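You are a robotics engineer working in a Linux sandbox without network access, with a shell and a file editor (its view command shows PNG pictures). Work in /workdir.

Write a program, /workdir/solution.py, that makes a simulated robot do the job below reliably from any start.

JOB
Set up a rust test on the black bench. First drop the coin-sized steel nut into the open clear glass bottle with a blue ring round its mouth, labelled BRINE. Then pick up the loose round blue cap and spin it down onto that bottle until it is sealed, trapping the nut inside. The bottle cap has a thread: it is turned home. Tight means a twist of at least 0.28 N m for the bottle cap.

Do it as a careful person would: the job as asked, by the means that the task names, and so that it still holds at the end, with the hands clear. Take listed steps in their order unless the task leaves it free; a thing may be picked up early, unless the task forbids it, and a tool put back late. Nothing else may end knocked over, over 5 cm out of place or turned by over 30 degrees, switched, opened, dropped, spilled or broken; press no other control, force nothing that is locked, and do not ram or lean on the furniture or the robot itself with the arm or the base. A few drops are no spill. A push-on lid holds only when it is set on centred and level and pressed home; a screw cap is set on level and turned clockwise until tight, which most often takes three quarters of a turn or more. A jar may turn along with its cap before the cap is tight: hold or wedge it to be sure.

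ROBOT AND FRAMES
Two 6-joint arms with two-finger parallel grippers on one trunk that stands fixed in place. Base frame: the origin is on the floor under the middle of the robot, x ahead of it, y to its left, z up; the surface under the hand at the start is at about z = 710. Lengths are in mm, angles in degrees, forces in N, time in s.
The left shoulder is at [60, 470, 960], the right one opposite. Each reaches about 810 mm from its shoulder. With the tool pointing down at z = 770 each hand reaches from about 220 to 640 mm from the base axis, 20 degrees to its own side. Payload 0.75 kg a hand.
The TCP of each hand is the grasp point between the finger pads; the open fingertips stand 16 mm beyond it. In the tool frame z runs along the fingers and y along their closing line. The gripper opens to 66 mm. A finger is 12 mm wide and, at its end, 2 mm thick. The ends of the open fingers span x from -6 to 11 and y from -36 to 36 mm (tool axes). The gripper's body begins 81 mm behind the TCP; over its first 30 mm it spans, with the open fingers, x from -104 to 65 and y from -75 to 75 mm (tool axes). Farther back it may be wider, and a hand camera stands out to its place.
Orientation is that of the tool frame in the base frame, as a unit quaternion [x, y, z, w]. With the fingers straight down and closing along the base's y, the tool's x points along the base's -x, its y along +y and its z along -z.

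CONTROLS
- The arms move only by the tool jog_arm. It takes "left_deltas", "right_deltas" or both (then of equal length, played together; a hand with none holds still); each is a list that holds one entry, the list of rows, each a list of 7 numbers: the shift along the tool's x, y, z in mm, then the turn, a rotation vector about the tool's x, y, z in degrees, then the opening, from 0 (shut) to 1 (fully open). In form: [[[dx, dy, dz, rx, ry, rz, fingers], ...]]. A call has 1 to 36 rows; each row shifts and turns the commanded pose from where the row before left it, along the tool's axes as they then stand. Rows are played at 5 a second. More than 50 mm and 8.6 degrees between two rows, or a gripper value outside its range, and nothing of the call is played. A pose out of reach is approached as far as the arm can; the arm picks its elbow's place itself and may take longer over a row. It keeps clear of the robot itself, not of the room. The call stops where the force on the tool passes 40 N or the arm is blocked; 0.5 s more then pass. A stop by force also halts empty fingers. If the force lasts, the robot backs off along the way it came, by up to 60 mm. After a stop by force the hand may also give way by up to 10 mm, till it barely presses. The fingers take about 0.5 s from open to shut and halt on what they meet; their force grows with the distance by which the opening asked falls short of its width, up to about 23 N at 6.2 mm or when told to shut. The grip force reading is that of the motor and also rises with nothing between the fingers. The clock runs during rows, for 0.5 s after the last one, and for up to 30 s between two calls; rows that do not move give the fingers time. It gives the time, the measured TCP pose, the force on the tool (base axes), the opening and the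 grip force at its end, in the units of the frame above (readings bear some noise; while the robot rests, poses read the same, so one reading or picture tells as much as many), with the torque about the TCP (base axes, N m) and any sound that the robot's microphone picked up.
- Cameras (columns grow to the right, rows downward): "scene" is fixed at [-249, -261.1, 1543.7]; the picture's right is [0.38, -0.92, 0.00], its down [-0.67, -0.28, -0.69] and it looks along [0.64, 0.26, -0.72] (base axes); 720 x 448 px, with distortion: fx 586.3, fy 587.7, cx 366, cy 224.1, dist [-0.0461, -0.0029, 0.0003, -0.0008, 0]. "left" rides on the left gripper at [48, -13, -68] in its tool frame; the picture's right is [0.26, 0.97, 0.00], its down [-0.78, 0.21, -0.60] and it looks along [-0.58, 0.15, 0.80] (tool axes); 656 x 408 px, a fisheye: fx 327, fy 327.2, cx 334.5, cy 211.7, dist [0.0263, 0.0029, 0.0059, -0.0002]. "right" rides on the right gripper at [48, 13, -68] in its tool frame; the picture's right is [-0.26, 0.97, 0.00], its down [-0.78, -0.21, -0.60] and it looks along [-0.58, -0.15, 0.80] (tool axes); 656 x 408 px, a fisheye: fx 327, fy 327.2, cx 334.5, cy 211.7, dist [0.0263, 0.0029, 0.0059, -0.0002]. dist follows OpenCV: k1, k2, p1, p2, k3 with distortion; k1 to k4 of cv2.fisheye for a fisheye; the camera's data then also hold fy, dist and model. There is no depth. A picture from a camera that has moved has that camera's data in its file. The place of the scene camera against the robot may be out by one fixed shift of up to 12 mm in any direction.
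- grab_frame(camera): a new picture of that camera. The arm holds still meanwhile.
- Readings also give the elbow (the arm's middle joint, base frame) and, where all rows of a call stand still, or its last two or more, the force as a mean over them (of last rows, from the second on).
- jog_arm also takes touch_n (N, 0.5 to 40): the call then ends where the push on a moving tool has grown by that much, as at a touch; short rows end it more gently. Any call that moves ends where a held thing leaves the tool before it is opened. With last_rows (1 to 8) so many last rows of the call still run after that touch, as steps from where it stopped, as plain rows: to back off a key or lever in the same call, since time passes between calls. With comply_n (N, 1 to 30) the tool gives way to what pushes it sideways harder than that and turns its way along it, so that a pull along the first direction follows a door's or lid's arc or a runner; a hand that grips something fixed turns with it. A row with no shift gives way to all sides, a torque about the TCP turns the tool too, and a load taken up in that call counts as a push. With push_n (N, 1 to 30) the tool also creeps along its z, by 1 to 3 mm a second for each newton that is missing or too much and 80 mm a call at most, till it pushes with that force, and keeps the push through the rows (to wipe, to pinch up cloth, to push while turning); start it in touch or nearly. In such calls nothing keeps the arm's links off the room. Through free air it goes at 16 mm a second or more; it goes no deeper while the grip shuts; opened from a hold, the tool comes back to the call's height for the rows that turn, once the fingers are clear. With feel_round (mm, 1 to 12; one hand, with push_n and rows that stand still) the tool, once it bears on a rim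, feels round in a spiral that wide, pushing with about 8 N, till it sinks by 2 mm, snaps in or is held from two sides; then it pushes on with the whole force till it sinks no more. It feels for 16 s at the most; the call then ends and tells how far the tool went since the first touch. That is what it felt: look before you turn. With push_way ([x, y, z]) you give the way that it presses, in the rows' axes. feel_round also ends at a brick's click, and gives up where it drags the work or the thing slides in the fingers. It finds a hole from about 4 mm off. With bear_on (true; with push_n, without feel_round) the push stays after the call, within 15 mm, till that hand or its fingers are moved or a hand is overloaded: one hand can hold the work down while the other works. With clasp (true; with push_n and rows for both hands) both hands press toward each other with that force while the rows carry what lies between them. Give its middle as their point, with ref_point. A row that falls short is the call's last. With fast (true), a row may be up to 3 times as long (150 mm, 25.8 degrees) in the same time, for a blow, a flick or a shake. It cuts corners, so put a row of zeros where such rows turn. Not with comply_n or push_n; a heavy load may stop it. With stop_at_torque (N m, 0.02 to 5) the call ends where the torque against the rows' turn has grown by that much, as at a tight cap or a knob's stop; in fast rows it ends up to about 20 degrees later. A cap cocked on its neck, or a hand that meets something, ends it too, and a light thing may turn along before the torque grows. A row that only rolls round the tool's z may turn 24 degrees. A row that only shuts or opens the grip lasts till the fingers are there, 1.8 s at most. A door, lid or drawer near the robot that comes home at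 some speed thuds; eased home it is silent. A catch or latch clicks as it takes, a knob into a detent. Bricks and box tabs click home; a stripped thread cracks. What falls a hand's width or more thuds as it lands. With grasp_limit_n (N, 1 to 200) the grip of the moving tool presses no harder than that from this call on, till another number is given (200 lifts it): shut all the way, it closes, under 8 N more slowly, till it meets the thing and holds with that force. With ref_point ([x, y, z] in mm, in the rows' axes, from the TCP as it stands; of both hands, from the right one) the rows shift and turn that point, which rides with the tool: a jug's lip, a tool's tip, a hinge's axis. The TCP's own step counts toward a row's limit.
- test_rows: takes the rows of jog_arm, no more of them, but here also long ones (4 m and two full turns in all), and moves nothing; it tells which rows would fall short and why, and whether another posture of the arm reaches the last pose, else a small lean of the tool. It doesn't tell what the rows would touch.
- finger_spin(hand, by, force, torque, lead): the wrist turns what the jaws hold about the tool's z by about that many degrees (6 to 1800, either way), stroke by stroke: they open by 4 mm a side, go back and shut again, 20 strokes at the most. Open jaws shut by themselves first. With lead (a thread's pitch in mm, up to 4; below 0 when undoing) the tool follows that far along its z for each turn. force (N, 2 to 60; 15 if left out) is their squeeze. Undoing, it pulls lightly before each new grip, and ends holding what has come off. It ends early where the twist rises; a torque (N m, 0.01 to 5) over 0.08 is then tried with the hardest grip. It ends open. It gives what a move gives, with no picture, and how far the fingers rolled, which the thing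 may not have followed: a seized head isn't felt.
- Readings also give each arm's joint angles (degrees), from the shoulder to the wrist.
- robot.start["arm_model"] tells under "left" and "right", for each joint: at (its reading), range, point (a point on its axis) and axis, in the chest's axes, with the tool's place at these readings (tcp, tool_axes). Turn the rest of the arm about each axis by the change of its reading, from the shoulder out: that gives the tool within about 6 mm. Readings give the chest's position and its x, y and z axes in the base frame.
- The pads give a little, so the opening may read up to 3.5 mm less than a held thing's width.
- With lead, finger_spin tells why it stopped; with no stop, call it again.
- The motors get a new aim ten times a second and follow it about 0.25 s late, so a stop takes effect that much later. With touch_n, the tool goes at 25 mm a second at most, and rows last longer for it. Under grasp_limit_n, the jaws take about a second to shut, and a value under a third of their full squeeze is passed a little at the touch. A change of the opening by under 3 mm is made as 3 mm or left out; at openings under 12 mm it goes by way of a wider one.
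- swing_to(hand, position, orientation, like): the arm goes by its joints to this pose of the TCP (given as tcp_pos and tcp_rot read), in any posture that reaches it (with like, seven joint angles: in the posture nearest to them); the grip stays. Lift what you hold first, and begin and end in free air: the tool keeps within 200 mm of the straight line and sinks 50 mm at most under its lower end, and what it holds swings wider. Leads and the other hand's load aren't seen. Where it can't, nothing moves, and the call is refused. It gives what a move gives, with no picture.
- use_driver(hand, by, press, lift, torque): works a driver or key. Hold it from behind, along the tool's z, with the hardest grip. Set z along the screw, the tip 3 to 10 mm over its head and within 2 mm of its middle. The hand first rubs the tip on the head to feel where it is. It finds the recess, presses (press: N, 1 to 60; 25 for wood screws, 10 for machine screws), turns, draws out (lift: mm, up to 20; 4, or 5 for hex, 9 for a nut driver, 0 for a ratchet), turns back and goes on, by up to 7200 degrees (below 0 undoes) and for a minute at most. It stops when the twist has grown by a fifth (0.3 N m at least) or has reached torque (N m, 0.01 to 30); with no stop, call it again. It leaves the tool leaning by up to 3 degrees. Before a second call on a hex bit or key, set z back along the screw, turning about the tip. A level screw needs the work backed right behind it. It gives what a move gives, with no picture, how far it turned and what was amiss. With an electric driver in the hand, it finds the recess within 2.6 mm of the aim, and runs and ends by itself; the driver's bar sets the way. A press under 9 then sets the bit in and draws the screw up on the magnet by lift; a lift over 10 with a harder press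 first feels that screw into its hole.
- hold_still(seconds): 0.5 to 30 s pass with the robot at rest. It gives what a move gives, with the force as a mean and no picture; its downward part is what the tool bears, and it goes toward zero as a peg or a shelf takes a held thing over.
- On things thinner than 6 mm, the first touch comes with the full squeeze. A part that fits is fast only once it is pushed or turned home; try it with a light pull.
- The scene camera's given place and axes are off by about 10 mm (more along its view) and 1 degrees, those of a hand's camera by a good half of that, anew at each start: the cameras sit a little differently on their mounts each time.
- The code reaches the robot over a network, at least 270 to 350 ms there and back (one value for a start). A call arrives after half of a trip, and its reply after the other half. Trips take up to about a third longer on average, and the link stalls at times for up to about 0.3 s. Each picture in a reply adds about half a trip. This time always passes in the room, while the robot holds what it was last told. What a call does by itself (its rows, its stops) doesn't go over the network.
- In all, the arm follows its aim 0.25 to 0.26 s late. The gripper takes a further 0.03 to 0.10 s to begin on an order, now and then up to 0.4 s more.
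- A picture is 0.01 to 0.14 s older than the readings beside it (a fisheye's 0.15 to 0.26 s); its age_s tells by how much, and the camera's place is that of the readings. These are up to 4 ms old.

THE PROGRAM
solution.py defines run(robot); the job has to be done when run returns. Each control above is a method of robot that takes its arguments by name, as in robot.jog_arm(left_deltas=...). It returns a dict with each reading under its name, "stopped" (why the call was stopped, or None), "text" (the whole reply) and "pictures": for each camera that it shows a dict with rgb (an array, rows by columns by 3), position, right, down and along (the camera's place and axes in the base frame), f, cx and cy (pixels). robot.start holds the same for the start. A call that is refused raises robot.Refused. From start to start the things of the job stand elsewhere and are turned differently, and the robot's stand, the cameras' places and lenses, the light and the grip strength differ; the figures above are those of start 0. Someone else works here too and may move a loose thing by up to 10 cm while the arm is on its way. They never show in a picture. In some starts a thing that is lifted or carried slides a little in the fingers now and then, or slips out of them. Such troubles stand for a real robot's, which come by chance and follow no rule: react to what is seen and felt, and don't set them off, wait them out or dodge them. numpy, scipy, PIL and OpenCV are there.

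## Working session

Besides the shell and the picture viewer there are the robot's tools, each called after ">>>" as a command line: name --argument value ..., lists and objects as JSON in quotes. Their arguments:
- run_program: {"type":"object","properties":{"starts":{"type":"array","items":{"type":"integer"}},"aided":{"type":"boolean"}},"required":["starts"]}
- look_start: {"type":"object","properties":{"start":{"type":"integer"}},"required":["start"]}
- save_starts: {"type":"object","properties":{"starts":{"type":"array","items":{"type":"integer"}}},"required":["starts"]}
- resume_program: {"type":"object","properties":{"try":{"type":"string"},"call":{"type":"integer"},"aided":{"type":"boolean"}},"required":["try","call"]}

Start 0 reads:
time_s: 0.0
left_tcp_pos: [290.0, 10.1, 1034.1]
left_tcp_rot: [0.001, 1.0, 0.007, -0.003]
left_force: [1.0, -3.3, 1.7]
left_moment: [0.1, 0.05, 0.03]
left_gripper_width: 66.1
left_grip_force: 0.0
left_joint angles: [63.4, 36.0, 0.0, 41.2, 0.0, 103.6, 63.3]
left_elbow: [161.0, 269.1, 1168.0]
right_tcp_pos: [305.0, -286.4, 1150.0]
right_tcp_rot: [-0.001, 1.0, -0.003, -0.003]
right_force: [0.0, -0.7, -0.1]
right_moment: [0.0, -0.01, 0.03]
right_gripper_width: 66.1
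right_grip_force: 0.1
right_joint angles: [36.9, -7.5, 0.0, 81.1, -0.1, 106.9, 36.7]
right_elbow: [75.9, -458.1, 1265.0]
chest position: [-0.1, 0.2, 960.0]
chest axes: [[1.0, 0.0, 0.0], [0.0, 1.0, 0.0], [0.0, 0.0, 1.0]]
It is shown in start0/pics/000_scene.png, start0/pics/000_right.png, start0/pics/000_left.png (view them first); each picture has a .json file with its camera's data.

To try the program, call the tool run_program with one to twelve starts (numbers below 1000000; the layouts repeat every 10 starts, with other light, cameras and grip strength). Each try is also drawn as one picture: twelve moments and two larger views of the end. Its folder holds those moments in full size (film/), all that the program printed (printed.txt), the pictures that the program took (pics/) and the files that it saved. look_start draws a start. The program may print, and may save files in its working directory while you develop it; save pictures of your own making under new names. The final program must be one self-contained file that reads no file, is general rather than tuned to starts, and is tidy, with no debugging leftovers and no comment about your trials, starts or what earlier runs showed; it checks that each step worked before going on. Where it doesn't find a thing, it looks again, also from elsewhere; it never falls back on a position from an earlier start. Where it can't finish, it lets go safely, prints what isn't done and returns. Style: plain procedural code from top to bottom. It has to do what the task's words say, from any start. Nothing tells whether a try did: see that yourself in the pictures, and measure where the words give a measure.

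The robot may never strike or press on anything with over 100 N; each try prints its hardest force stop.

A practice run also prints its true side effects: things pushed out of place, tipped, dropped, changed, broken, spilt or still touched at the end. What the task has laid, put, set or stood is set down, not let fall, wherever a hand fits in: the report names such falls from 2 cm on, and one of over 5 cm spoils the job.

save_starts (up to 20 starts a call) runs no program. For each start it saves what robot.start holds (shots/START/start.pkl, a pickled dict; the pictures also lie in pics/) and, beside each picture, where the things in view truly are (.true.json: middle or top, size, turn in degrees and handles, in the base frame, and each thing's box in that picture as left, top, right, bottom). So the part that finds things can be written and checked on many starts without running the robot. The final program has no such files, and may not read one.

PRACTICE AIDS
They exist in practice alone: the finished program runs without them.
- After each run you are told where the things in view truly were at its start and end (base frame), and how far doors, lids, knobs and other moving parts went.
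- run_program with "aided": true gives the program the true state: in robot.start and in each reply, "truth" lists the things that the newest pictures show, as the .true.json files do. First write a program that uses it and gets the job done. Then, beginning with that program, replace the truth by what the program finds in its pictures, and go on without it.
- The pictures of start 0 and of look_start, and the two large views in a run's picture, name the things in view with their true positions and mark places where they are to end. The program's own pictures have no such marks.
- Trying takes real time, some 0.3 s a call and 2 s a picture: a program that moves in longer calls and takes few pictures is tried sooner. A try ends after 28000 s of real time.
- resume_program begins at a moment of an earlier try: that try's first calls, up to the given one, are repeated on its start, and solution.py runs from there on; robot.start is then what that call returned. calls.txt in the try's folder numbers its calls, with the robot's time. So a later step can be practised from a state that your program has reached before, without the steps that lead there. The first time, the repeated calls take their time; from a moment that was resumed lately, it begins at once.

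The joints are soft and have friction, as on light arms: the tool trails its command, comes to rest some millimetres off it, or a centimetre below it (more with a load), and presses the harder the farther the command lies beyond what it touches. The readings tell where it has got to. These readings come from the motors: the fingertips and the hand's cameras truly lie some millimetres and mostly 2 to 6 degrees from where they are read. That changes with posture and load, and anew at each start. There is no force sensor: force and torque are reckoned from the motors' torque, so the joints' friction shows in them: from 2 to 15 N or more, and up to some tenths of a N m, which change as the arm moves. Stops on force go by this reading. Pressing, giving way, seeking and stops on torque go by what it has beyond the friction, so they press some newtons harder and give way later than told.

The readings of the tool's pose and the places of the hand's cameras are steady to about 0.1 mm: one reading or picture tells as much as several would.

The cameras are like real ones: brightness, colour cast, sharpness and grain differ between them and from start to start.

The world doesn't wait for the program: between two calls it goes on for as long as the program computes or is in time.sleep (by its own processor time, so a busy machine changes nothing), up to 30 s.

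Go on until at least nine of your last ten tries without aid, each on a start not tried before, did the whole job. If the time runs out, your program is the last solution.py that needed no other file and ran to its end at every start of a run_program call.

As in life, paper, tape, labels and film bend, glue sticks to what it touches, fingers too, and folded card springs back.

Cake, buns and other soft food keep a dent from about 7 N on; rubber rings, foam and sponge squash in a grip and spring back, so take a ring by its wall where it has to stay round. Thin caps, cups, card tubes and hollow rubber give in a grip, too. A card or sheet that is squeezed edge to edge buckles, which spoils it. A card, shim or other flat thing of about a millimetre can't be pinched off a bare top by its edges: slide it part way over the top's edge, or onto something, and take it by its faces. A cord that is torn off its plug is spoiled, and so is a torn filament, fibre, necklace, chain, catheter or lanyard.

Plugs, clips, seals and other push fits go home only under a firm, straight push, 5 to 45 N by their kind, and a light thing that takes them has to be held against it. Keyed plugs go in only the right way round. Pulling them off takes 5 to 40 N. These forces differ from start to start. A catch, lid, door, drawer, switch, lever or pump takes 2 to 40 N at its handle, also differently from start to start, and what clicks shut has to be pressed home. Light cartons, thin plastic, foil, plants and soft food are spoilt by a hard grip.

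```bash
cd /workdir; ls -laR . | head -50; for f in start0/pics/*.json; do echo $f; cat $f; echo; done; nproc; free -g; python3 -V; python3 -c "import cv2, scipy, numpy; print(cv2.__version__, scipy.__version__, numpy.__version__)"
```

```text
.:
total 16
drwxr-xr-x  4 agent agent 4096 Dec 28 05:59 .
drwxr-xr-x 22 root  root  4096 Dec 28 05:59 ..
drwxr-xr-x  2 agent agent 4096 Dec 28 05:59 pics
drwxr-xr-x  3 agent agent 4096 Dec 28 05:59 start0

./pics:
total 8
drwxr-xr-x 2 agent agent 4096 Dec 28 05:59 .
drwxr-xr-x 4 agent agent 4096 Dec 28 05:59 ..

./start0:
total 12
drwxr-xr-x 3 agent agent 4096 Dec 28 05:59 .
drwxr-xr-x 4 agent agent 4096 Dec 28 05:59 ..
drwxr-xr-x 2 agent agent 4096 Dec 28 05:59 pics

./start0/pics:
total 1184
drwxr-xr-x 2 agent agent   4096 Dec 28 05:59 .
drwxr-xr-x 3 agent agent   4096 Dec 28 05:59 ..
-rw-r--r-- 1 agent agent    270 Jan  1  1970 000_left.json
-rw-r--r-- 1 agent agent 415293 Jan  1  1970 000_left.png
-rw-r--r-- 1 agent agent    274 Jan  1  1970 000_right.json
-rw-r--r-- 1 agent agent 367385 Jan  1  1970 000_right.png
-rw-r--r-- 1 agent agent    276 Jan  1  1970 000_scene.json
-rw-r--r-- 1 agent agent 402361 Jan  1  1970 000_scene.png
start0/pics/000_left.json
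{"position": [243.4, -3.6, 1103.0], "right": [-0.2548, 0.9669, 0.0153], "down": [0.7793, 0.196, 0.5952], "along": [0.5724, 0.1635, -0.8035], "f": 327.0, "cx": 334.5, "cy": 211.7, "fy": 327.2, "dist": [0.0263, 0.0029, 0.0059, -0.0002], "model": "fisheye", "age_s": 0.207}
start0/pics/000_right.json
{"position": [258.2, -273.9, 1219.0], "right": [0.2537, 0.9673, -0.0067], "down": [0.7784, -0.2001, 0.5949], "along": [0.5742, -0.156, -0.8038], "f": 327.0, "cx": 334.5, "cy": 211.7, "fy": 327.2, "dist": [0.0263, 0.0029, 0.0059, -0.0002], "model": "fisheye", "age_s": 0.226}
start0/pics/000_scene.json
{"position": [-249.0, -261.1, 1543.7], "right": [0.3829, -0.9238, 0.0], "down": [-0.6674, -0.2766, -0.6914], "along": [0.6387, 0.2647, -0.7225], "f": 586.3, "cx": 366.0, "cy": 224.1, "fy": 587.7, "dist": [-0.0461, -0.0029, 0.0003, -0.0008, 0], "model": "radial", "age_s": 0.1}
2
               total        used        free      shared  buff/cache   available
Mem:               3           0           3           0           0           3
Swap:              0           0           0
Python 3.13.15
4.12.0 1.16.1 2.3.5
```

View /workdir/start0/pics/000_scene.png

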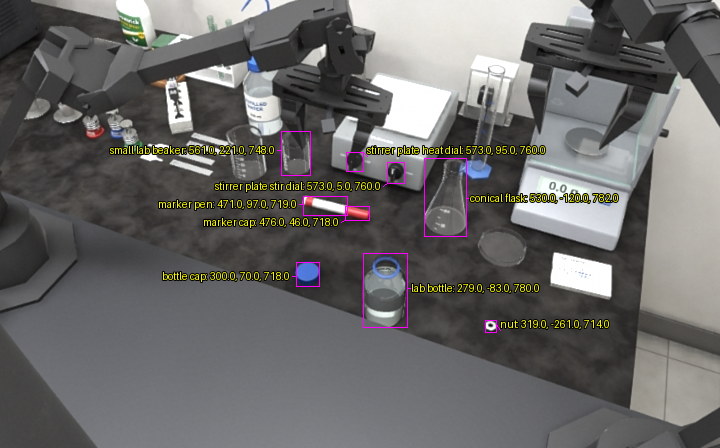

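View /workdir/start0/pics/000_left.png

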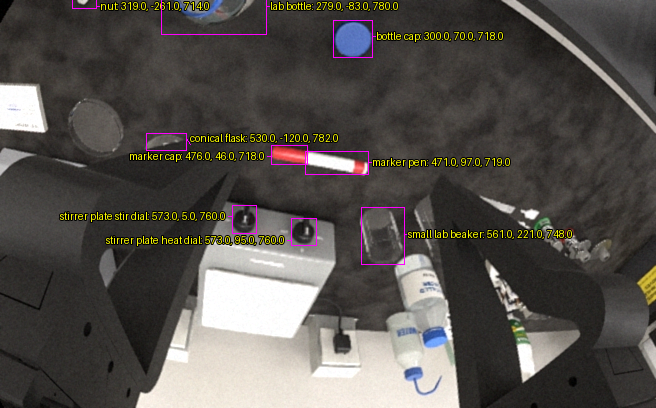

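View /workdir/start0/pics/000_right.png

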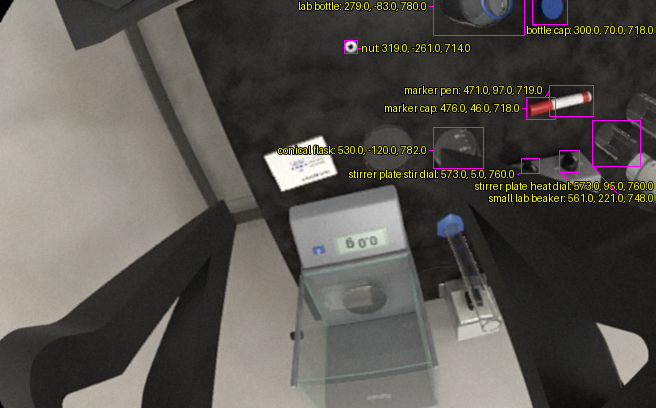

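>>> save_starts --starts '[0,1,2,3,4,5,6,7,8,9,10,11,12,13,14,15,16,17,18,19]'

```text
shots/0: start.pkl, pics/000_scene.true.json, pics/000_right.true.json, pics/000_left.true.json
shots/1: start.pkl, pics/000_scene.true.json, pics/000_right.true.json, pics/000_left.true.json
shots/2: start.pkl, pics/000_scene.true.json, pics/000_right.true.json, pics/000_left.true.json
shots/3: start.pkl, pics/000_scene.true.json, pics/000_right.true.json, pics/000_left.true.json
shots/4: start.pkl, pics/000_scene.true.json, pics/000_right.true.json, pics/000_left.true.json
shots/5: start.pkl, pics/000_scene.true.json, pics/000_right.true.json, pics/000_left.true.json
shots/6: start.pkl, pics/000_scene.true.json, pics/000_right.true.json, pics/000_left.true.json
shots/7: start.pkl, pics/000_scene.true.json, pics/000_right.true.json, pics/000_left.true.json
shots/8: start.pkl, pics/000_scene.true.json, pics/000_right.true.json, pics/000_left.true.json
shots/9: start.pkl, pics/000_scene.true.json, pics/000_right.true.json, pics/000_left.true.json
shots/10: start.pkl, pics/000_scene.true.json, pics/000_right.true.json, pics/000_left.true.json
shots/11: start.pkl, pics/000_scene.true.json, pics/000_right.true.json, pics/000_left.true.json
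shots/12: start.pkl, pics/000_scene.true.json, pics/000_right.true.json, pics/000_left.true.json
shots/13: start.pkl, pics/000_scene.true.json, pics/000_right.true.json, pics/000_left.true.json
shots/14: start.pkl, pics/000_scene.true.json, pics/000_right.true.json, pics/000_left.true.json
shots/15: start.pkl, pics/000_scene.true.json, pics/000_right.true.json, pics/000_left.true.json
shots/16: start.pkl, pics/000_scene.true.json, pics/000_right.true.json, pics/000_left.true.json
shots/17: start.pkl, pics/000_scene.true.json, pics/000_right.true.json, pics/000_left.true.json
shots/18: start.pkl, pics/000_scene.true.json, pics/000_right.true.json, pics/000_left.true.json
shots/19: start.pkl, pics/000_scene.true.json, pics/000_right.true.json, pics/000_left.true.json
```

```bash
cd /workdir; ls shots/0 shots/0/pics; cat shots/0/pics/000_scene.true.json; echo; python3 -c "
import pickle
s=pickle.load(open('shots/0/start.pkl','rb'))
for k,v in s.items():
    if k=='pictures':
        for c,p in v.items(): print(c,{a:(b if a!='rgb' else b.shape) for a,b in p.items()})
    else: print(repr(k),v)
"
python3 -c "
from PIL import Image
for n,r in enumerate([range(0,6),range(6,12)]):
    W=Image.new('RGB',(1440,448*3))
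    for i,s in enumerate(r):
        W.paste(Image.open(f'shots/{s}/pics/000_scene.png'),((i%2)*720,(i//2)*448))
    W.save(f'pics/m{n}.png')
"
```

```text
shots/0:
pics
start.pkl

shots/0/pics:
000_left.json
000_left.png
000_left.true.json
000_right.json
000_right.png
000_right.true.json
000_scene.json
000_scene.png
000_scene.true.json
{"time_s": 0.0, "things": [{"name": "nut", "centre": [319.0, -261.0, 714.0], "size": [19.0, 16.0, 8.0], "yaw": -38.0, "tilt": 0, "foot_top_z": [710.0, 718.0], "box": [485, 320, 496, 332]}, {"name": "lab bottle", "centre": [279.0, -83.0, 780.0], "size": [70.0, 70.0, 140.0], "yaw": 129.0, "tilt": 0, "foot_top_z": [710.0, 850.0], "box": [363, 253, 407, 327]}, {"name": "bottle cap", "centre": [300.0, 70.0, 718.0], "size": [42.0, 42.0, 16.0], "yaw": -90.0, "tilt": 0, "foot_top_z": [710.0, 726.0], "box": [296, 262, 319, 286]}, {"name": "marker cap", "centre": [476.0, 46.0, 718.0], "size": [18.0, 20.0, 46.0], "yaw": -176.0, "tilt": 90, "foot_top_z": [707.0, 729.0], "box": [345, 206, 369, 220]}, {"name": "marker pen", "centre": [471.0, 97.0, 719.0], "size": [18.0, 17.0, 121.0], "yaw": -176.0, "tilt": 90, "foot_top_z": [708.0, 729.0], "box": [303, 196, 347, 215]}, {"name": "conical flask", "centre": [530.0, -120.0, 782.0], "size": [84.0, 84.0, 145.0], "yaw": -90.0, "tilt": 0, "foot_top_z": [710.0, 855.0], "box": [424, 158, 466, 236]}, {"name": "stirrer plate stir dial", "centre": [573.0, 5.0, 760.0], "handles": [[575.0, 5.0, 759.0]], "moves": "turns", "axis": [0.99, 0.0, -0.15], "pivot": [584.0, 5.0, 758.0], "now": 0.0, "shut_open": [0.0, 180.0], "box": [387, 162, 404, 183]}, {"name": "stirrer plate heat dial", "centre": [573.0, 95.0, 760.0], "handles": [[575.0, 95.0, 759.0]], "moves": "turns", "axis": [-0.99, 0.0, 0.15], "pivot": [584.0, 95.0, 758.0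], "now": 270.0, "shut_open": [270.0, 0.0], "box": [346, 152, 363, 171]}, {"name": "small lab beaker", "centre": [561.0, 221.0, 748.0], "size": [60.0, 57.0, 76.0], "yaw": -120.0, "tilt": 0, "foot_top_z": [710.0, 786.0], "box": [281, 131, 310, 175]}]}
'stopped' None
'text' time_s: 0.0
left_tcp_pos: [290.0, 10.1, 1034.1]
left_tcp_rot: [0.001, 1.0, 0.007, -0.003]
left_force: [1.0, -3.3, 1.7]
left_moment: [0.1, 0.05, 0.03]
left_gripper_width: 66.1
left_grip_force: 0.0
left_joint angles: [63.4, 36.0, 0.0, 41.2, 0.0, 103.6, 63.3]
left_elbow: [161.0, 269.1, 1168.0]
right_tcp_pos: [305.0, -286.4, 1150.0]
right_tcp_rot: [-0.001, 1.0, -0.003, -0.003]
right_force: [0.0, -0.7, -0.1]
right_moment: [0.0, -0.01, 0.03]
right_gripper_width: 66.1
right_grip_force: 0.1
right_joint angles: [36.9, -7.5, 0.0, 81.1, -0.1, 106.9, 36.7]
right_elbow: [75.9, -458.1, 1265.0]
chest position: [-0.1, 0.2, 960.0]
chest axes: [[1.0, 0.0, 0.0], [0.0, 1.0, 0.0], [0.0, 0.0, 1.0]]
'time_s' 0.0
'left_tcp_pos' [290.0, 10.1, 1034.1]
'left_tcp_rot' [0.001, 1.0, 0.007, -0.003]
'left_force' [1.0, -3.3, 1.7]
'left_moment' [0.1, 0.05, 0.03]
'left_gripper_width' 66.1
'left_grip_force' 0.0
'left_joint angles' [63.4, 36.0, 0.0, 41.2, 0.0, 103.6, 63.3]
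'left_elbow' [161.0, 269.1, 1168.0]
'right_tcp_pos' [305.0, -286.4, 1150.0]
'right_tcp_rot' [-0.001, 1.0, -0.003, -0.003]
'right_force' [0.0, -0.7, -0.1]
'right_moment' [0.0, -0.01, 0.03]
'right_gripper_width' 66.1
'right_grip_force' 0.1
'right_joint angles' [36.9, -7.5, 0.0, 81.1, -0.1, 106.9, 36.7]
'right_elbow' [75.9, -458.1, 1265.0]
'chest position' [-0.1, 0.2, 960.0]
'chest axes' [[1.0, 0.0, 0.0], [0.0, 1.0, 0.0], [0.0, 0.0, 1.0]]
scene {'position': array([-249. , -261.1, 1543.7]), 'right': array([ 0.3829, -0.9238,  0.    ]), 'down': array([-0.6674, -0.2766, -0.6914]), 'along': array([ 0.6387,  0.2647, -0.7225]), 'f': 586.3, 'cx': 366.0, 'cy': 224.1, 'fy': 587.7, 'dist': array([-0.0461, -0.0029,  0.0003, -0.0008,  0.    ]), 'model': 'radial', 'age_s': 0.1, 'rgb': (448, 720, 3)}
right {'position': array([ 258.2, -273.9, 1219. ]), 'right': array([ 0.2537,  0.9673, -0.0067]), 'down': array([ 0.7784, -0.2001,  0.5949]), 'along': array([ 0.5742, -0.156 , -0.8038]), 'f': 327.0, 'cx': 334.5, 'cy': 211.7, 'fy': 327.2, 'dist': array([ 0.0263,  0.0029,  0.0059, -0.0002]), 'model': 'fisheye', 'age_s': 0.226, 'rgb': (408, 656, 3)}
left {'position': array([ 243.4,   -3.6, 1103. ]), 'right': array([-0.2548,  0.9669,  0.0153]), 'down': array([0.7793, 0.196 , 0.5952]), 'along': array([ 0.5724,  0.1635, -0.8035]), 'f': 327.0, 'cx': 334.5, 'cy': 211.7, 'fy': 327.2, 'dist': array([ 0.0263,  0.0029,  0.0059, -0.0002]), 'model': 'fisheye', 'age_s': 0.207, 'rgb': (408, 656, 3)}
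'arm_model' {'left': {'at': [63.42, 36.02, 0.0, 41.24, 0.01, 103.63, 63.3], 'range': [[-175.0, 175.0], [-104.0, 70.0], [0.0, 0.0], [2.0, 178.0], [-175.0, 175.0], [-105.0, 126.0], [-175.0, 175.0]], 'point': [[60.0, 470.0, -48.1], [60.0, 470.0, 0.0], [60.0, 470.0, 0.0], [160.5, 269.2, 207.6], [247.8, 94.7, 251.8], [291.5, 7.5, 273.8], [290.7, 8.9, 169.1]], 'axis': [[0.0, 0.0, -1.0], [0.8943, 0.4475, 0.0], [0.0, 0.0, 0.0], [0.8943, 0.4475, 0.0], [-0.4365, 0.8722, -0.2206], [0.8943, 0.4475, -0.0002], [0.0071, -0.0138, 0.9999]], 'slides': [False, False, False, False, False, False, False], 'tcp': [290.1, 10.2, 74.1], 'tool_axes': [[-1.0, 0.0012, 0.0063], [0.0013, 0.9999, 0.0138], [-0.0063, 0.0138, -0.9999]]}, 'right': {'at': [36.91, -7.51, 0.0, 81.12, -0.12, 106.87, 36.72], 'range': [[-175.0, 175.0], [-104.0, 70.0], [0.0, 0.0], [2.0, 178.0], [-175.0, 175.0], [-105.0, 126.0], [-175.0, 175.0]], 'point': [[60.0, -470.0, -48.0], [60.0, -470.0, 0.0], [60.0, -470.0, 0.0], [75.9, -458.1, 305.2], [229.3, -342.8, 361.6], [306.0, -285.2, 389.8], [305.4, -285.9, 285.1]], 'axis': [[0.0, 0.0, 1.0], [-0.6006, 0.7995, 0.0], [0.0, 0.0, 0.0], [-0.6006, 0.7995, 0.0], [0.7671, 0.5762, 0.2821], [-0.6002, 0.7999, -0.002], [-0.0055, -0.0066, -1.0]], 'slides': [False, False, False, False, False, False, False], 'tcp': [305.0, -286.5, 190.1], 'tool_axes': [[-1.0, -0.0021, 0.0047], [-0.0021, 1.0, -0.0066], [-0.0047, -0.0066, -1.0]]}}
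```

View /workdir/pics/m0.png

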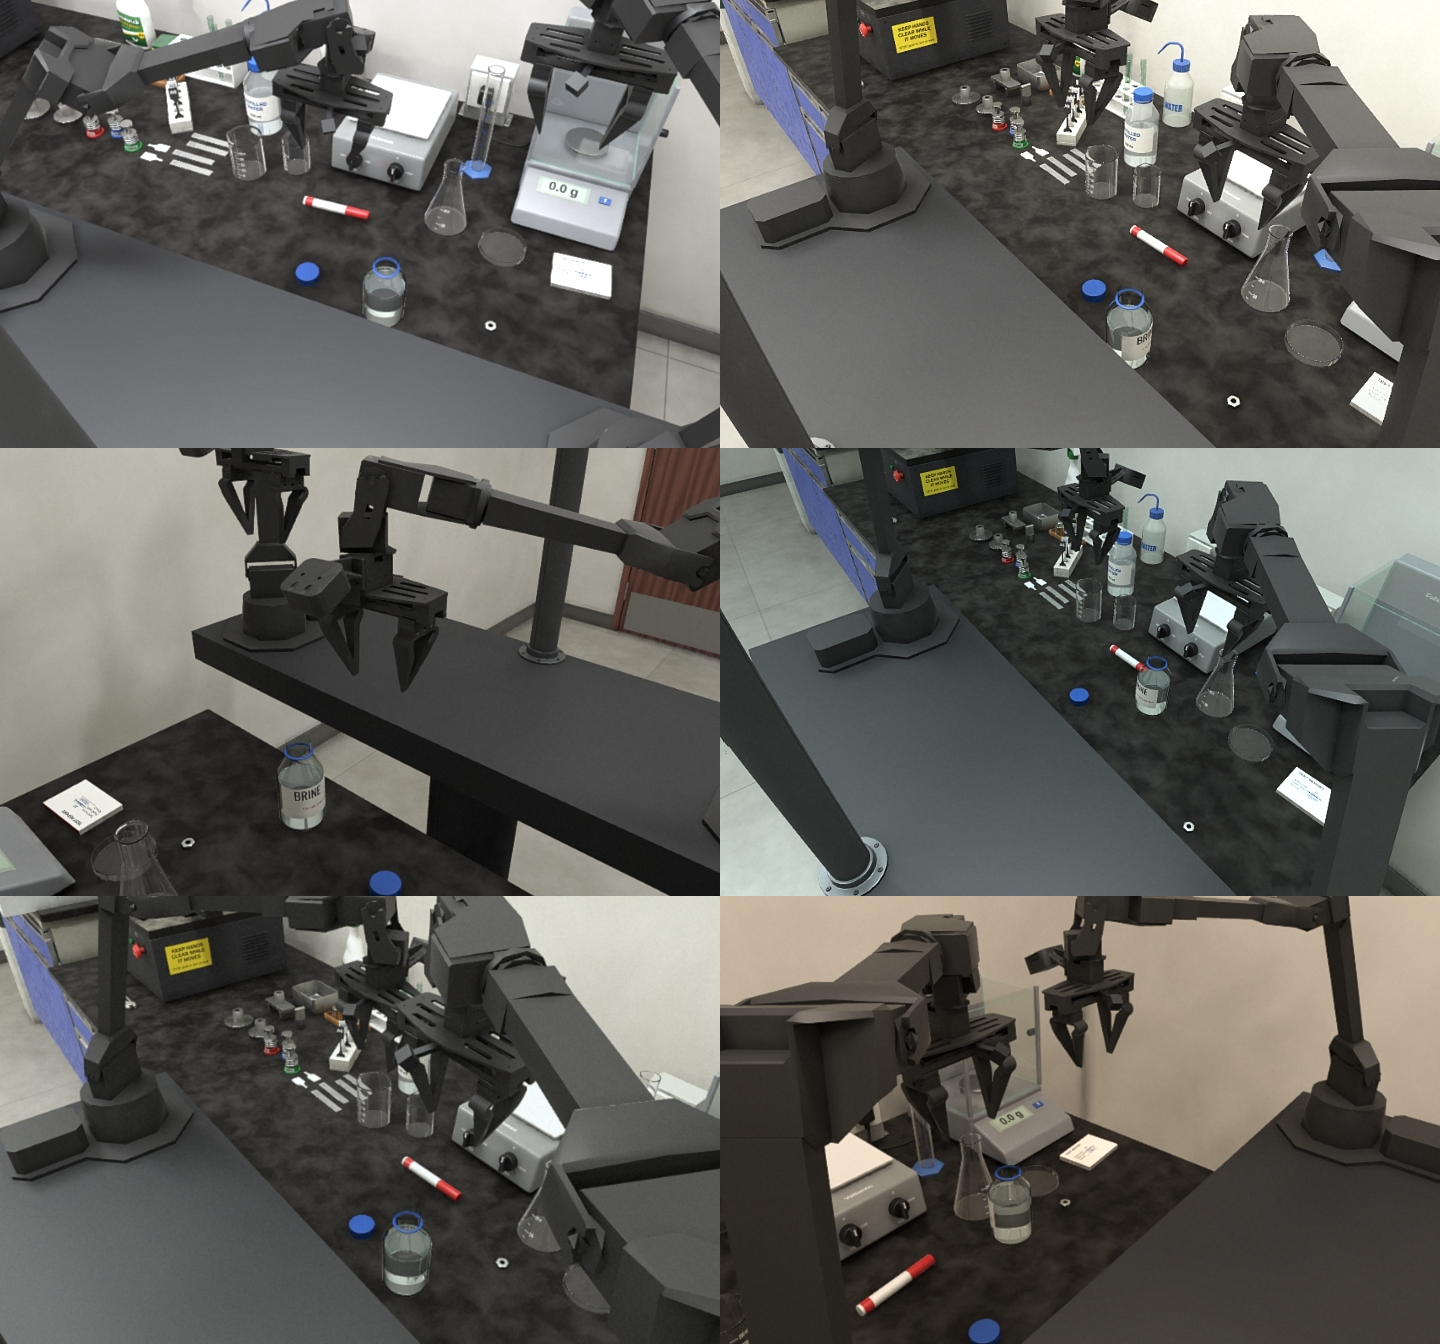

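View /workdir/pics/m1.png

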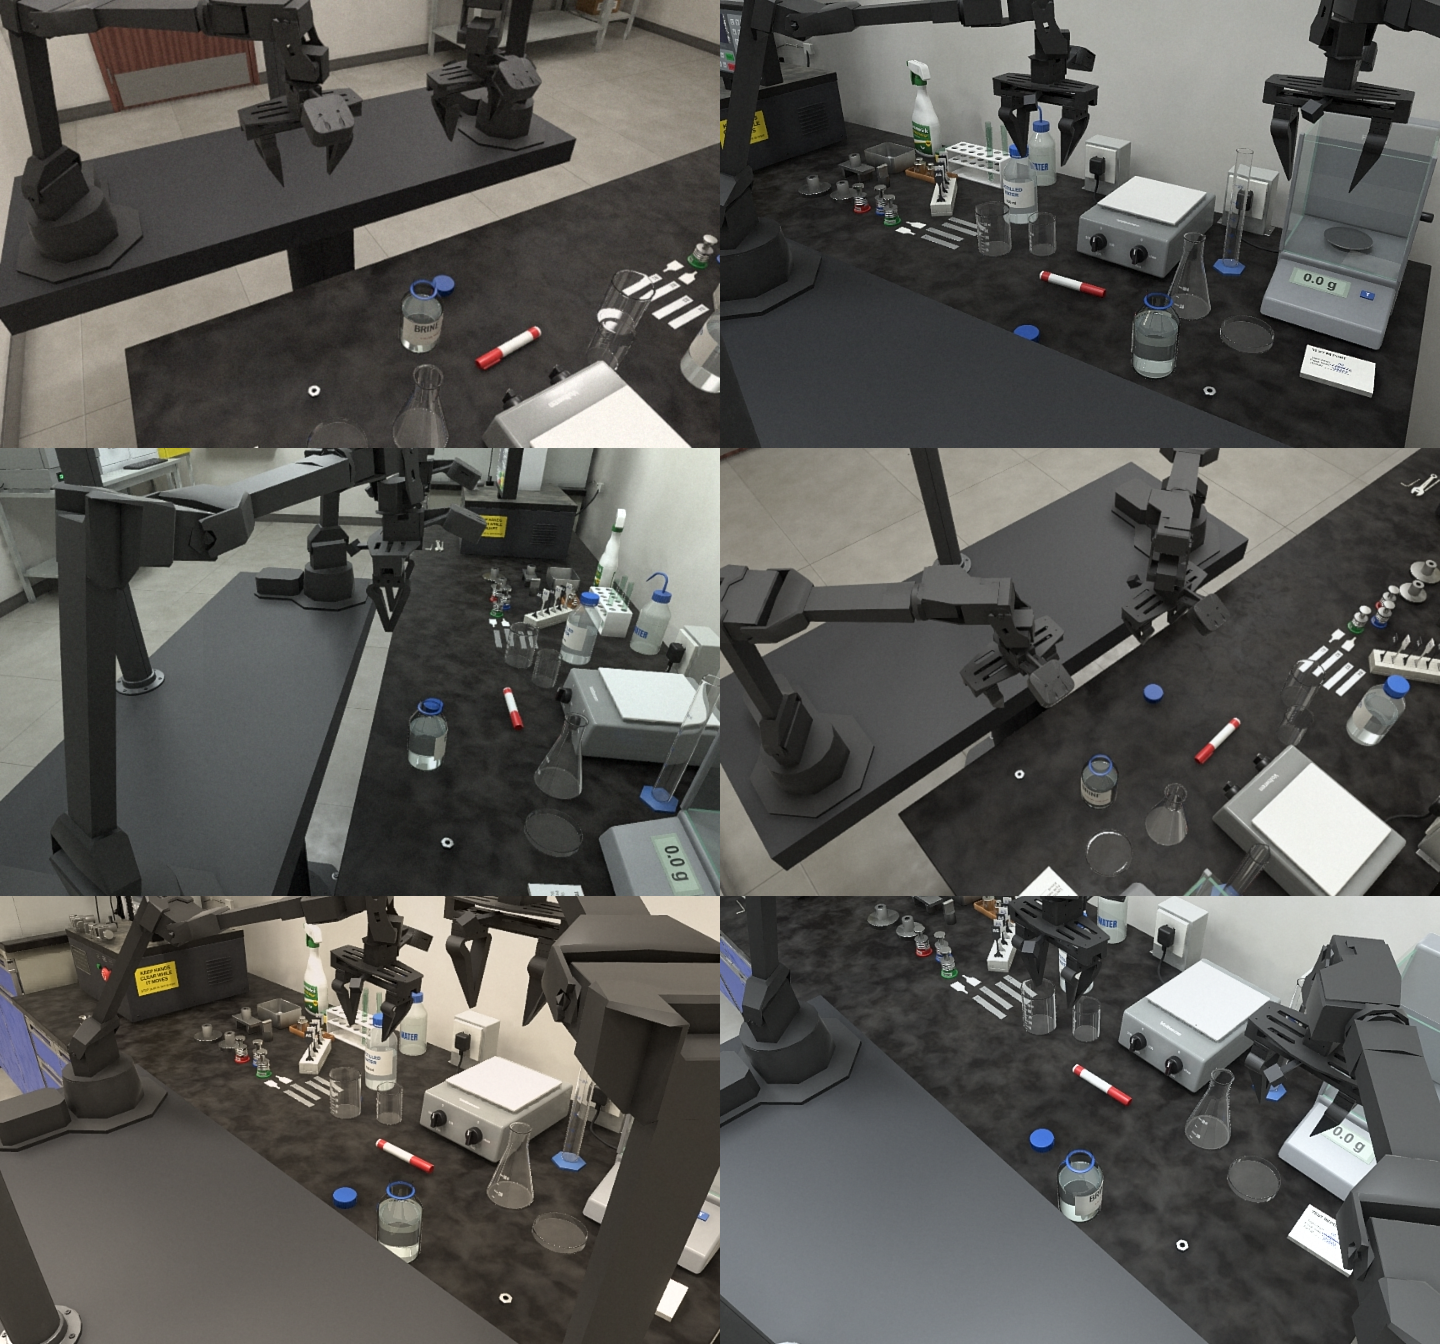

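```bash
cd /workdir; python3 -c "
import pickle,json
for s in range(20):
    st=pickle.load(open(f'shots/{s}/start.pkl','rb'))
    T={}
    for c in ['scene','left','right']:
        for t in json.load(open(f'shots/{s}/pics/000_{c}.true.json'))['things']:
            T.setdefault(t['name'],t)
    print(s,[(n,T[n]['centre'],T[n]['size'],T[n]['yaw']) for n in ['nut','lab bottle','bottle cap'] if n in T])
    print('    ',[(n,T[n]['centre']) for n in ['conical flask','marker pen'] if n in T], st['left_tcp_pos'],st['right_tcp_pos'],st['chest position'],st['pictures']['scene']['position'], st['pictures']['left']['f'],st['pictures']['left']['rgb'].shape, st['arm_model']['left']['point'][0])
"
python3 -c "
from PIL import Image
W=Image.new('RGB',(1312,408*3))
for i,s in enumerate([1,2,5]):
    W.paste(Image.open(f'shots/{s}/pics/000_left.png'),(0,i*408))
    W.paste(Image.open(f'shots/{s}/pics/000_right.png'),(656,i*408))
W.save(f'pics/m0.png')
im=Image.open('shots/2/pics/000_scene.png').crop((150,260,420,448)).resize((1080,752),Image.LANCZOS).save('pics/m1.png')
"
```

```text
0 [('nut', [319.0, -261.0, 714.0], [19.0, 16.0, 8.0], -38.0), ('lab bottle', [279.0, -83.0, 780.0], [70.0, 70.0, 140.0], 129.0), ('bottle cap', [300.0, 70.0, 718.0], [42.0, 42.0, 16.0], -90.0)]
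     [('conical flask', [530.0, -120.0, 782.0]), ('marker pen', [471.0, 97.0, 719.0])] [290.0, 10.1, 1034.1] [305.0, -286.4, 1150.0] [-0.1, 0.2, 960.0] [-249.  -261.1 1543.7] 327.0 (408, 656, 3) [60.0, 470.0, -48.1]
1 [('nut', [317.0, -183.0, 714.0], [19.0, 16.0, 8.0], 170.0), ('lab bottle', [257.0, -18.0, 780.0], [70.0, 70.0, 140.0], 13.0), ('bottle cap', [300.0, 120.0, 718.0], [42.0, 42.0, 16.0], -90.0)]
     [('conical flask', [530.0, -70.0, 782.0]), ('marker pen', [471.0, 147.0, 719.0])] [269.2, 109.0, 1085.7] [326.7, -136.1, 1035.7] [-0.1, 0.0, 960.2] [-168.9 -479.3 1435.9] 327.0 (408, 656, 3) [60.0, 470.0, -48.0]
2 [('nut', [476.0, -195.0, 714.0], [19.0, 16.0, 8.0], -100.0), ('lab bottle', [323.0, -117.0, 780.0], [70.0, 70.0, 140.0], 156.0), ('bottle cap', [350.0, 70.0, 718.0], [42.0, 42.0, 16.0], -90.0)]
     [('conical flask', [580.0, -120.0, 782.0]), ('marker pen', [521.0, 97.0, 719.0])] [350.6, 51.0, 1034.4] [286.3, -209.1, 1134.9] [0.0, 0.1, 960.1] [ 801.4  411.1 1316.6] 327.0 (408, 656, 3) [60.0, 470.0, -48.1]
3 [('nut', [264.0, -193.0, 714.0], [19.0, 16.0, 8.0], -150.0), ('lab bottle', [414.0, 62.0, 780.0], [70.0, 70.0, 140.0], -101.0), ('bottle cap', [300.0, 170.0, 718.0], [42.0, 42.0, 16.0], -90.0)]
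     [('conical flask', [530.0, -20.0, 782.0]), ('marker pen', [471.0, 197.0, 719.0])] [356.9, 218.8, 1036.2] [341.7, -91.2, 1035.2] [0.0, 0.0, 959.9] [-121.4 -403.1 1446.7] 327.0 (408, 656, 3) [60.0, 470.0, -48.0]
4 [('nut', [427.0, -74.0, 714.0], [19.0, 16.0, 8.0], -165.0), ('lab bottle', [291.0, -2.0, 780.0], [70.0, 70.0, 140.0], 120.0), ('bottle cap', [300.0, 120.0, 718.0], [42.0, 42.0, 16.0], -90.0)]
     [('conical flask', [530.0, -70.0, 782.0]), ('marker pen', [471.0, 147.0, 719.0])] [331.9, 123.7, 1035.9] [261.3, -126.1, 1093.9] [0.1, -0.0, 960.0] [-111.4 -438.9 1421. ] 327.0 (408, 656, 3) [60.0, 470.0, -48.0]
5 [('nut', [412.0, -125.0, 714.0], [19.0, 16.0, 8.0], -175.0), ('lab bottle', [430.0, -10.0, 780.0], [70.0, 70.0, 140.0], 106.0), ('bottle cap', [300.0, 170.0, 718.0], [42.0, 42.0, 16.0], -90.0)]
     [('conical flask', [530.0, -20.0, 782.0]), ('marker pen', [471.0, 197.0, 719.0])] [323.8, 143.5, 1035.8] [337.9, -105.3, 1034.9] [-0.0, -0.1, 959.9] [-145.   503.8 1343.9] 327.0 (408, 656, 3) [60.0, 470.0, -48.1]
6 [('nut', [450.0, -185.0, 714.0], [19.0, 16.0, 8.0], 142.0), ('lab bottle', [432.0, 16.0, 780.0], [70.0, 70.0, 140.0], 75.0), ('bottle cap', [350.0, 120.0, 718.0], [42.0, 42.0, 16.0], -90.0)]
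     [('conical flask', [580.0, -70.0, 782.0]), ('marker pen', [521.0, 147.0, 719.0])] [323.2, 143.9, 1036.1] [331.7, -124.8, 1035.8] [0.0, -0.1, 959.9] [ 846.2 -301.1 1381.2] 327.0 (408, 656, 3) [60.0, 470.0, -48.1]
7 [('nut', [339.0, -185.0, 714.0], [19.0, 16.0, 8.0], 46.0), ('lab bottle', [352.0, -87.0, 780.0], [70.0, 70.0, 140.0], 145.0), ('bottle cap', [300.0, 120.0, 718.0], [42.0, 42.0, 16.0], -90.0)]
     [('conical flask', [530.0, -70.0, 782.0]), ('marker pen', [471.0, 147.0, 719.0])] [339.0, 102.5, 1034.6] [354.3, -277.2, 1078.4] [0.1, -0.2, 960.1] [-307.3 -357.5 1320.5] 327.0 (408, 656, 3) [60.0, 470.0, -48.0]
8 [('nut', [383.0, -184.0, 714.0], [19.0, 16.0, 8.0], -127.0), ('lab bottle', [340.0, 6.0, 780.0], [70.0, 70.0, 140.0], 95.0), ('bottle cap', [350.0, 170.0, 718.0], [42.0, 42.0, 16.0], -90.0)]
     [('conical flask', [580.0, -20.0, 782.0])] [269.0, 109.6, 1089.7] [275.4, -91.0, 1058.0] [0.0, 0.1, 960.0] [ 339.7 -662.7 1311.8] 327.0 (408, 656, 3) [60.0, 470.0, -48.1]
9 [('nut', [265.0, -170.0, 714.0], [19.0, 16.0, 8.0], 62.0), ('lab bottle', [398.0, -75.0, 780.0], [70.0, 70.0, 140.0], 15.0), ('bottle cap', [300.0, 170.0, 718.0], [42.0, 42.0, 16.0], -90.0)]
     [('conical flask', [530.0, -20.0, 782.0]), ('marker pen', [471.0, 197.0, 719.0])] [343.1, 89.4, 1035.0] [311.8, -169.0, 1056.9] [0.0, -0.0, 960.0] [ 747.4 -432.2 1782.9] 327.0 (408, 656, 3) [60.0, 470.0, -48.1]
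10 [('nut', [319.0, -261.0, 714.0], [19.0, 16.0, 8.0], -38.0), ('lab bottle', [279.0, -83.0, 780.0], [70.0, 70.0, 140.0], 129.0), ('bottle cap', [300.0, 70.0, 718.0], [42.0, 42.0, 16.0], -90.0)]
     [('conical flask', [530.0, -120.0, 782.0]), ('marker pen', [471.0, 97.0, 719.0])] [349.5, 59.9, 1034.5] [275.0, -223.5, 1162.6] [0.0, 0.0, 959.9] [-226.5 -535.6 1361.9] 327.0 (408, 656, 3) [60.0, 470.0, -48.1]
11 [('nut', [317.0, -183.0, 714.0], [19.0, 16.0, 8.0], 170.0), ('lab bottle', [257.0, -18.0, 780.0], [70.0, 70.0, 140.0], 13.0), ('bottle cap', [300.0, 120.0, 718.0], [42.0, 42.0, 16.0], -90.0)]
     [('conical flask', [530.0, -70.0, 782.0]), ('marker pen', [471.0, 147.0, 719.0])] [337.2, 108.6, 1035.5] [377.4, -243.0, 1036.6] [-0.0, -0.1, 959.9] [ -97.1 -371.4 1529. ] 327.0 (408, 656, 3) [60.0, 470.0, -48.1]
12 [('nut', [476.0, -195.0, 714.0], [19.0, 16.0, 8.0], -100.0), ('lab bottle', [323.0, -117.0, 780.0], [70.0, 70.0, 140.0], 156.0), ('bottle cap', [350.0, 70.0, 718.0], [42.0, 42.0, 16.0], -90.0)]
     [('conical flask', [580.0, -120.0, 782.0]), ('marker pen', [521.0, 97.0, 719.0])] [351.4, 46.3, 1034.2] [340.4, -243.3, 1037.2] [-0.0, 0.1, 960.0] [ 797.8 -117.2 1512. ] 327.0 (408, 656, 3) [60.0, 470.0, -48.1]
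13 [('nut', [264.0, -193.0, 714.0], [19.0, 16.0, 8.0], -150.0), ('lab bottle', [414.0, 62.0, 780.0], [70.0, 70.0, 140.0], -101.0), ('bottle cap', [300.0, 170.0, 718.0], [42.0, 42.0, 16.0], -90.0)]
     [('conical flask', [530.0, -20.0, 782.0]), ('marker pen', [471.0, 197.0, 719.0])] [260.8, 128.0, 1088.1] [274.9, -91.6, 1064.7] [0.1, -0.0, 960.0] [ 750.7 -449.8 1789.3] 327.0 (408, 656, 3) [60.0, 470.0, -48.0]
14 [('nut', [427.0, -74.0, 714.0], [19.0, 16.0, 8.0], -166.0), ('lab bottle', [291.0, -2.0, 780.0], [70.0, 70.0, 140.0], 120.0), ('bottle cap', [300.0, 120.0, 718.0], [42.0, 42.0, 16.0], -90.0)]
     [('conical flask', [530.0, -70.0, 782.0]), ('marker pen', [471.0, 147.0, 719.0])] [330.3, 127.8, 1035.9] [270.7, -103.6, 1066.5] [-0.1, -0.2, 960.0] [ 680.9  481.8 1333.2] 327.0 (408, 656, 3) [60.0, 470.0, -48.1]
15 [('nut', [412.0, -125.0, 714.0], [19.0, 16.0, 8.0], -175.0), ('lab bottle', [430.0, -10.0, 780.0], [70.0, 70.0, 140.0], 106.0), ('bottle cap', [300.0, 170.0, 718.0], [42.0, 42.0, 16.0], -90.0)]
     [('conical flask', [530.0, -20.0, 782.0]), ('marker pen', [471.0, 197.0, 719.0])] [263.8, 121.4, 1080.0] [268.8, -109.3, 1087.6] [-0.1, -0.1, 959.9] [ 689.2  256.5 1509.9] 327.0 (408, 656, 3) [60.0, 470.0, -48.0]
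16 [('nut', [450.0, -185.0, 714.0], [19.0, 16.0, 8.0], 142.0), ('lab bottle', [432.0, 16.0, 780.0], [70.0, 70.0, 140.0], 75.0), ('bottle cap', [350.0, 120.0, 718.0], [42.0, 42.0, 16.0], -90.0)]
     [('conical flask', [580.0, -70.0, 782.0]), ('marker pen', [521.0, 147.0, 719.0])] [368.9, 196.4, 1036.1] [273.1, -97.9, 1073.2] [0.0, -0.2, 960.1] [ 823.9  106.5 1495.7] 327.0 (408, 656, 3) [60.0, 470.0, -48.0]
17 [('nut', [339.0, -185.0, 714.0], [19.0, 16.0, 8.0], 46.0), ('lab bottle', [352.0, -87.0, 780.0], [70.0, 70.0, 140.0], 145.0), ('bottle cap', [300.0, 120.0, 718.0], [42.0, 42.0, 16.0], -90.0)]
     [('conical flask', [530.0, -70.0, 782.0]), ('marker pen', [471.0, 147.0, 719.0])] [350.5, 52.3, 1033.8] [383.9, -253.2, 1036.3] [0.1, -0.0, 960.0] [ -55.8 -353.  1539.1] 327.0 (408, 656, 3) [60.0, 470.0, -48.1]
18 [('nut', [383.0, -184.0, 714.0], [19.0, 16.0, 8.0], -127.0), ('lab bottle', [340.0, 6.0, 780.0], [70.0, 70.0, 140.0], 95.0), ('bottle cap', [350.0, 170.0, 718.0], [42.0, 42.0, 16.0], -90.0)]
     [('conical flask', [580.0, -20.0, 782.0]), ('marker pen', [521.0, 197.0, 719.0])] [333.5, 119.1, 1036.2] [319.6, -151.9, 1036.5] [-0.2, 0.0, 959.9] [-242.7 -453.2 1319.4] 327.0 (408, 656, 3) [60.0, 470.0, -48.1]
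19 [('nut', [265.0, -170.0, 714.0], [19.0, 16.0, 8.0], 62.0), ('lab bottle', [398.0, -75.0, 780.0], [70.0, 70.0, 140.0], 15.0), ('bottle cap', [300.0, 170.0, 718.0], [42.0, 42.0, 16.0], -90.0)]
     [('conical flask', [530.0, -20.0, 782.0]), ('marker pen', [471.0, 197.0, 719.0])] [285.6, 53.3, 1071.7] [297.6, -192.3, 1130.0] [-0.1, 0.1, 960.1] [ 800.6   40.3 1400.5] 327.0 (408, 656, 3) [60.0, 470.0, -48.0]
```

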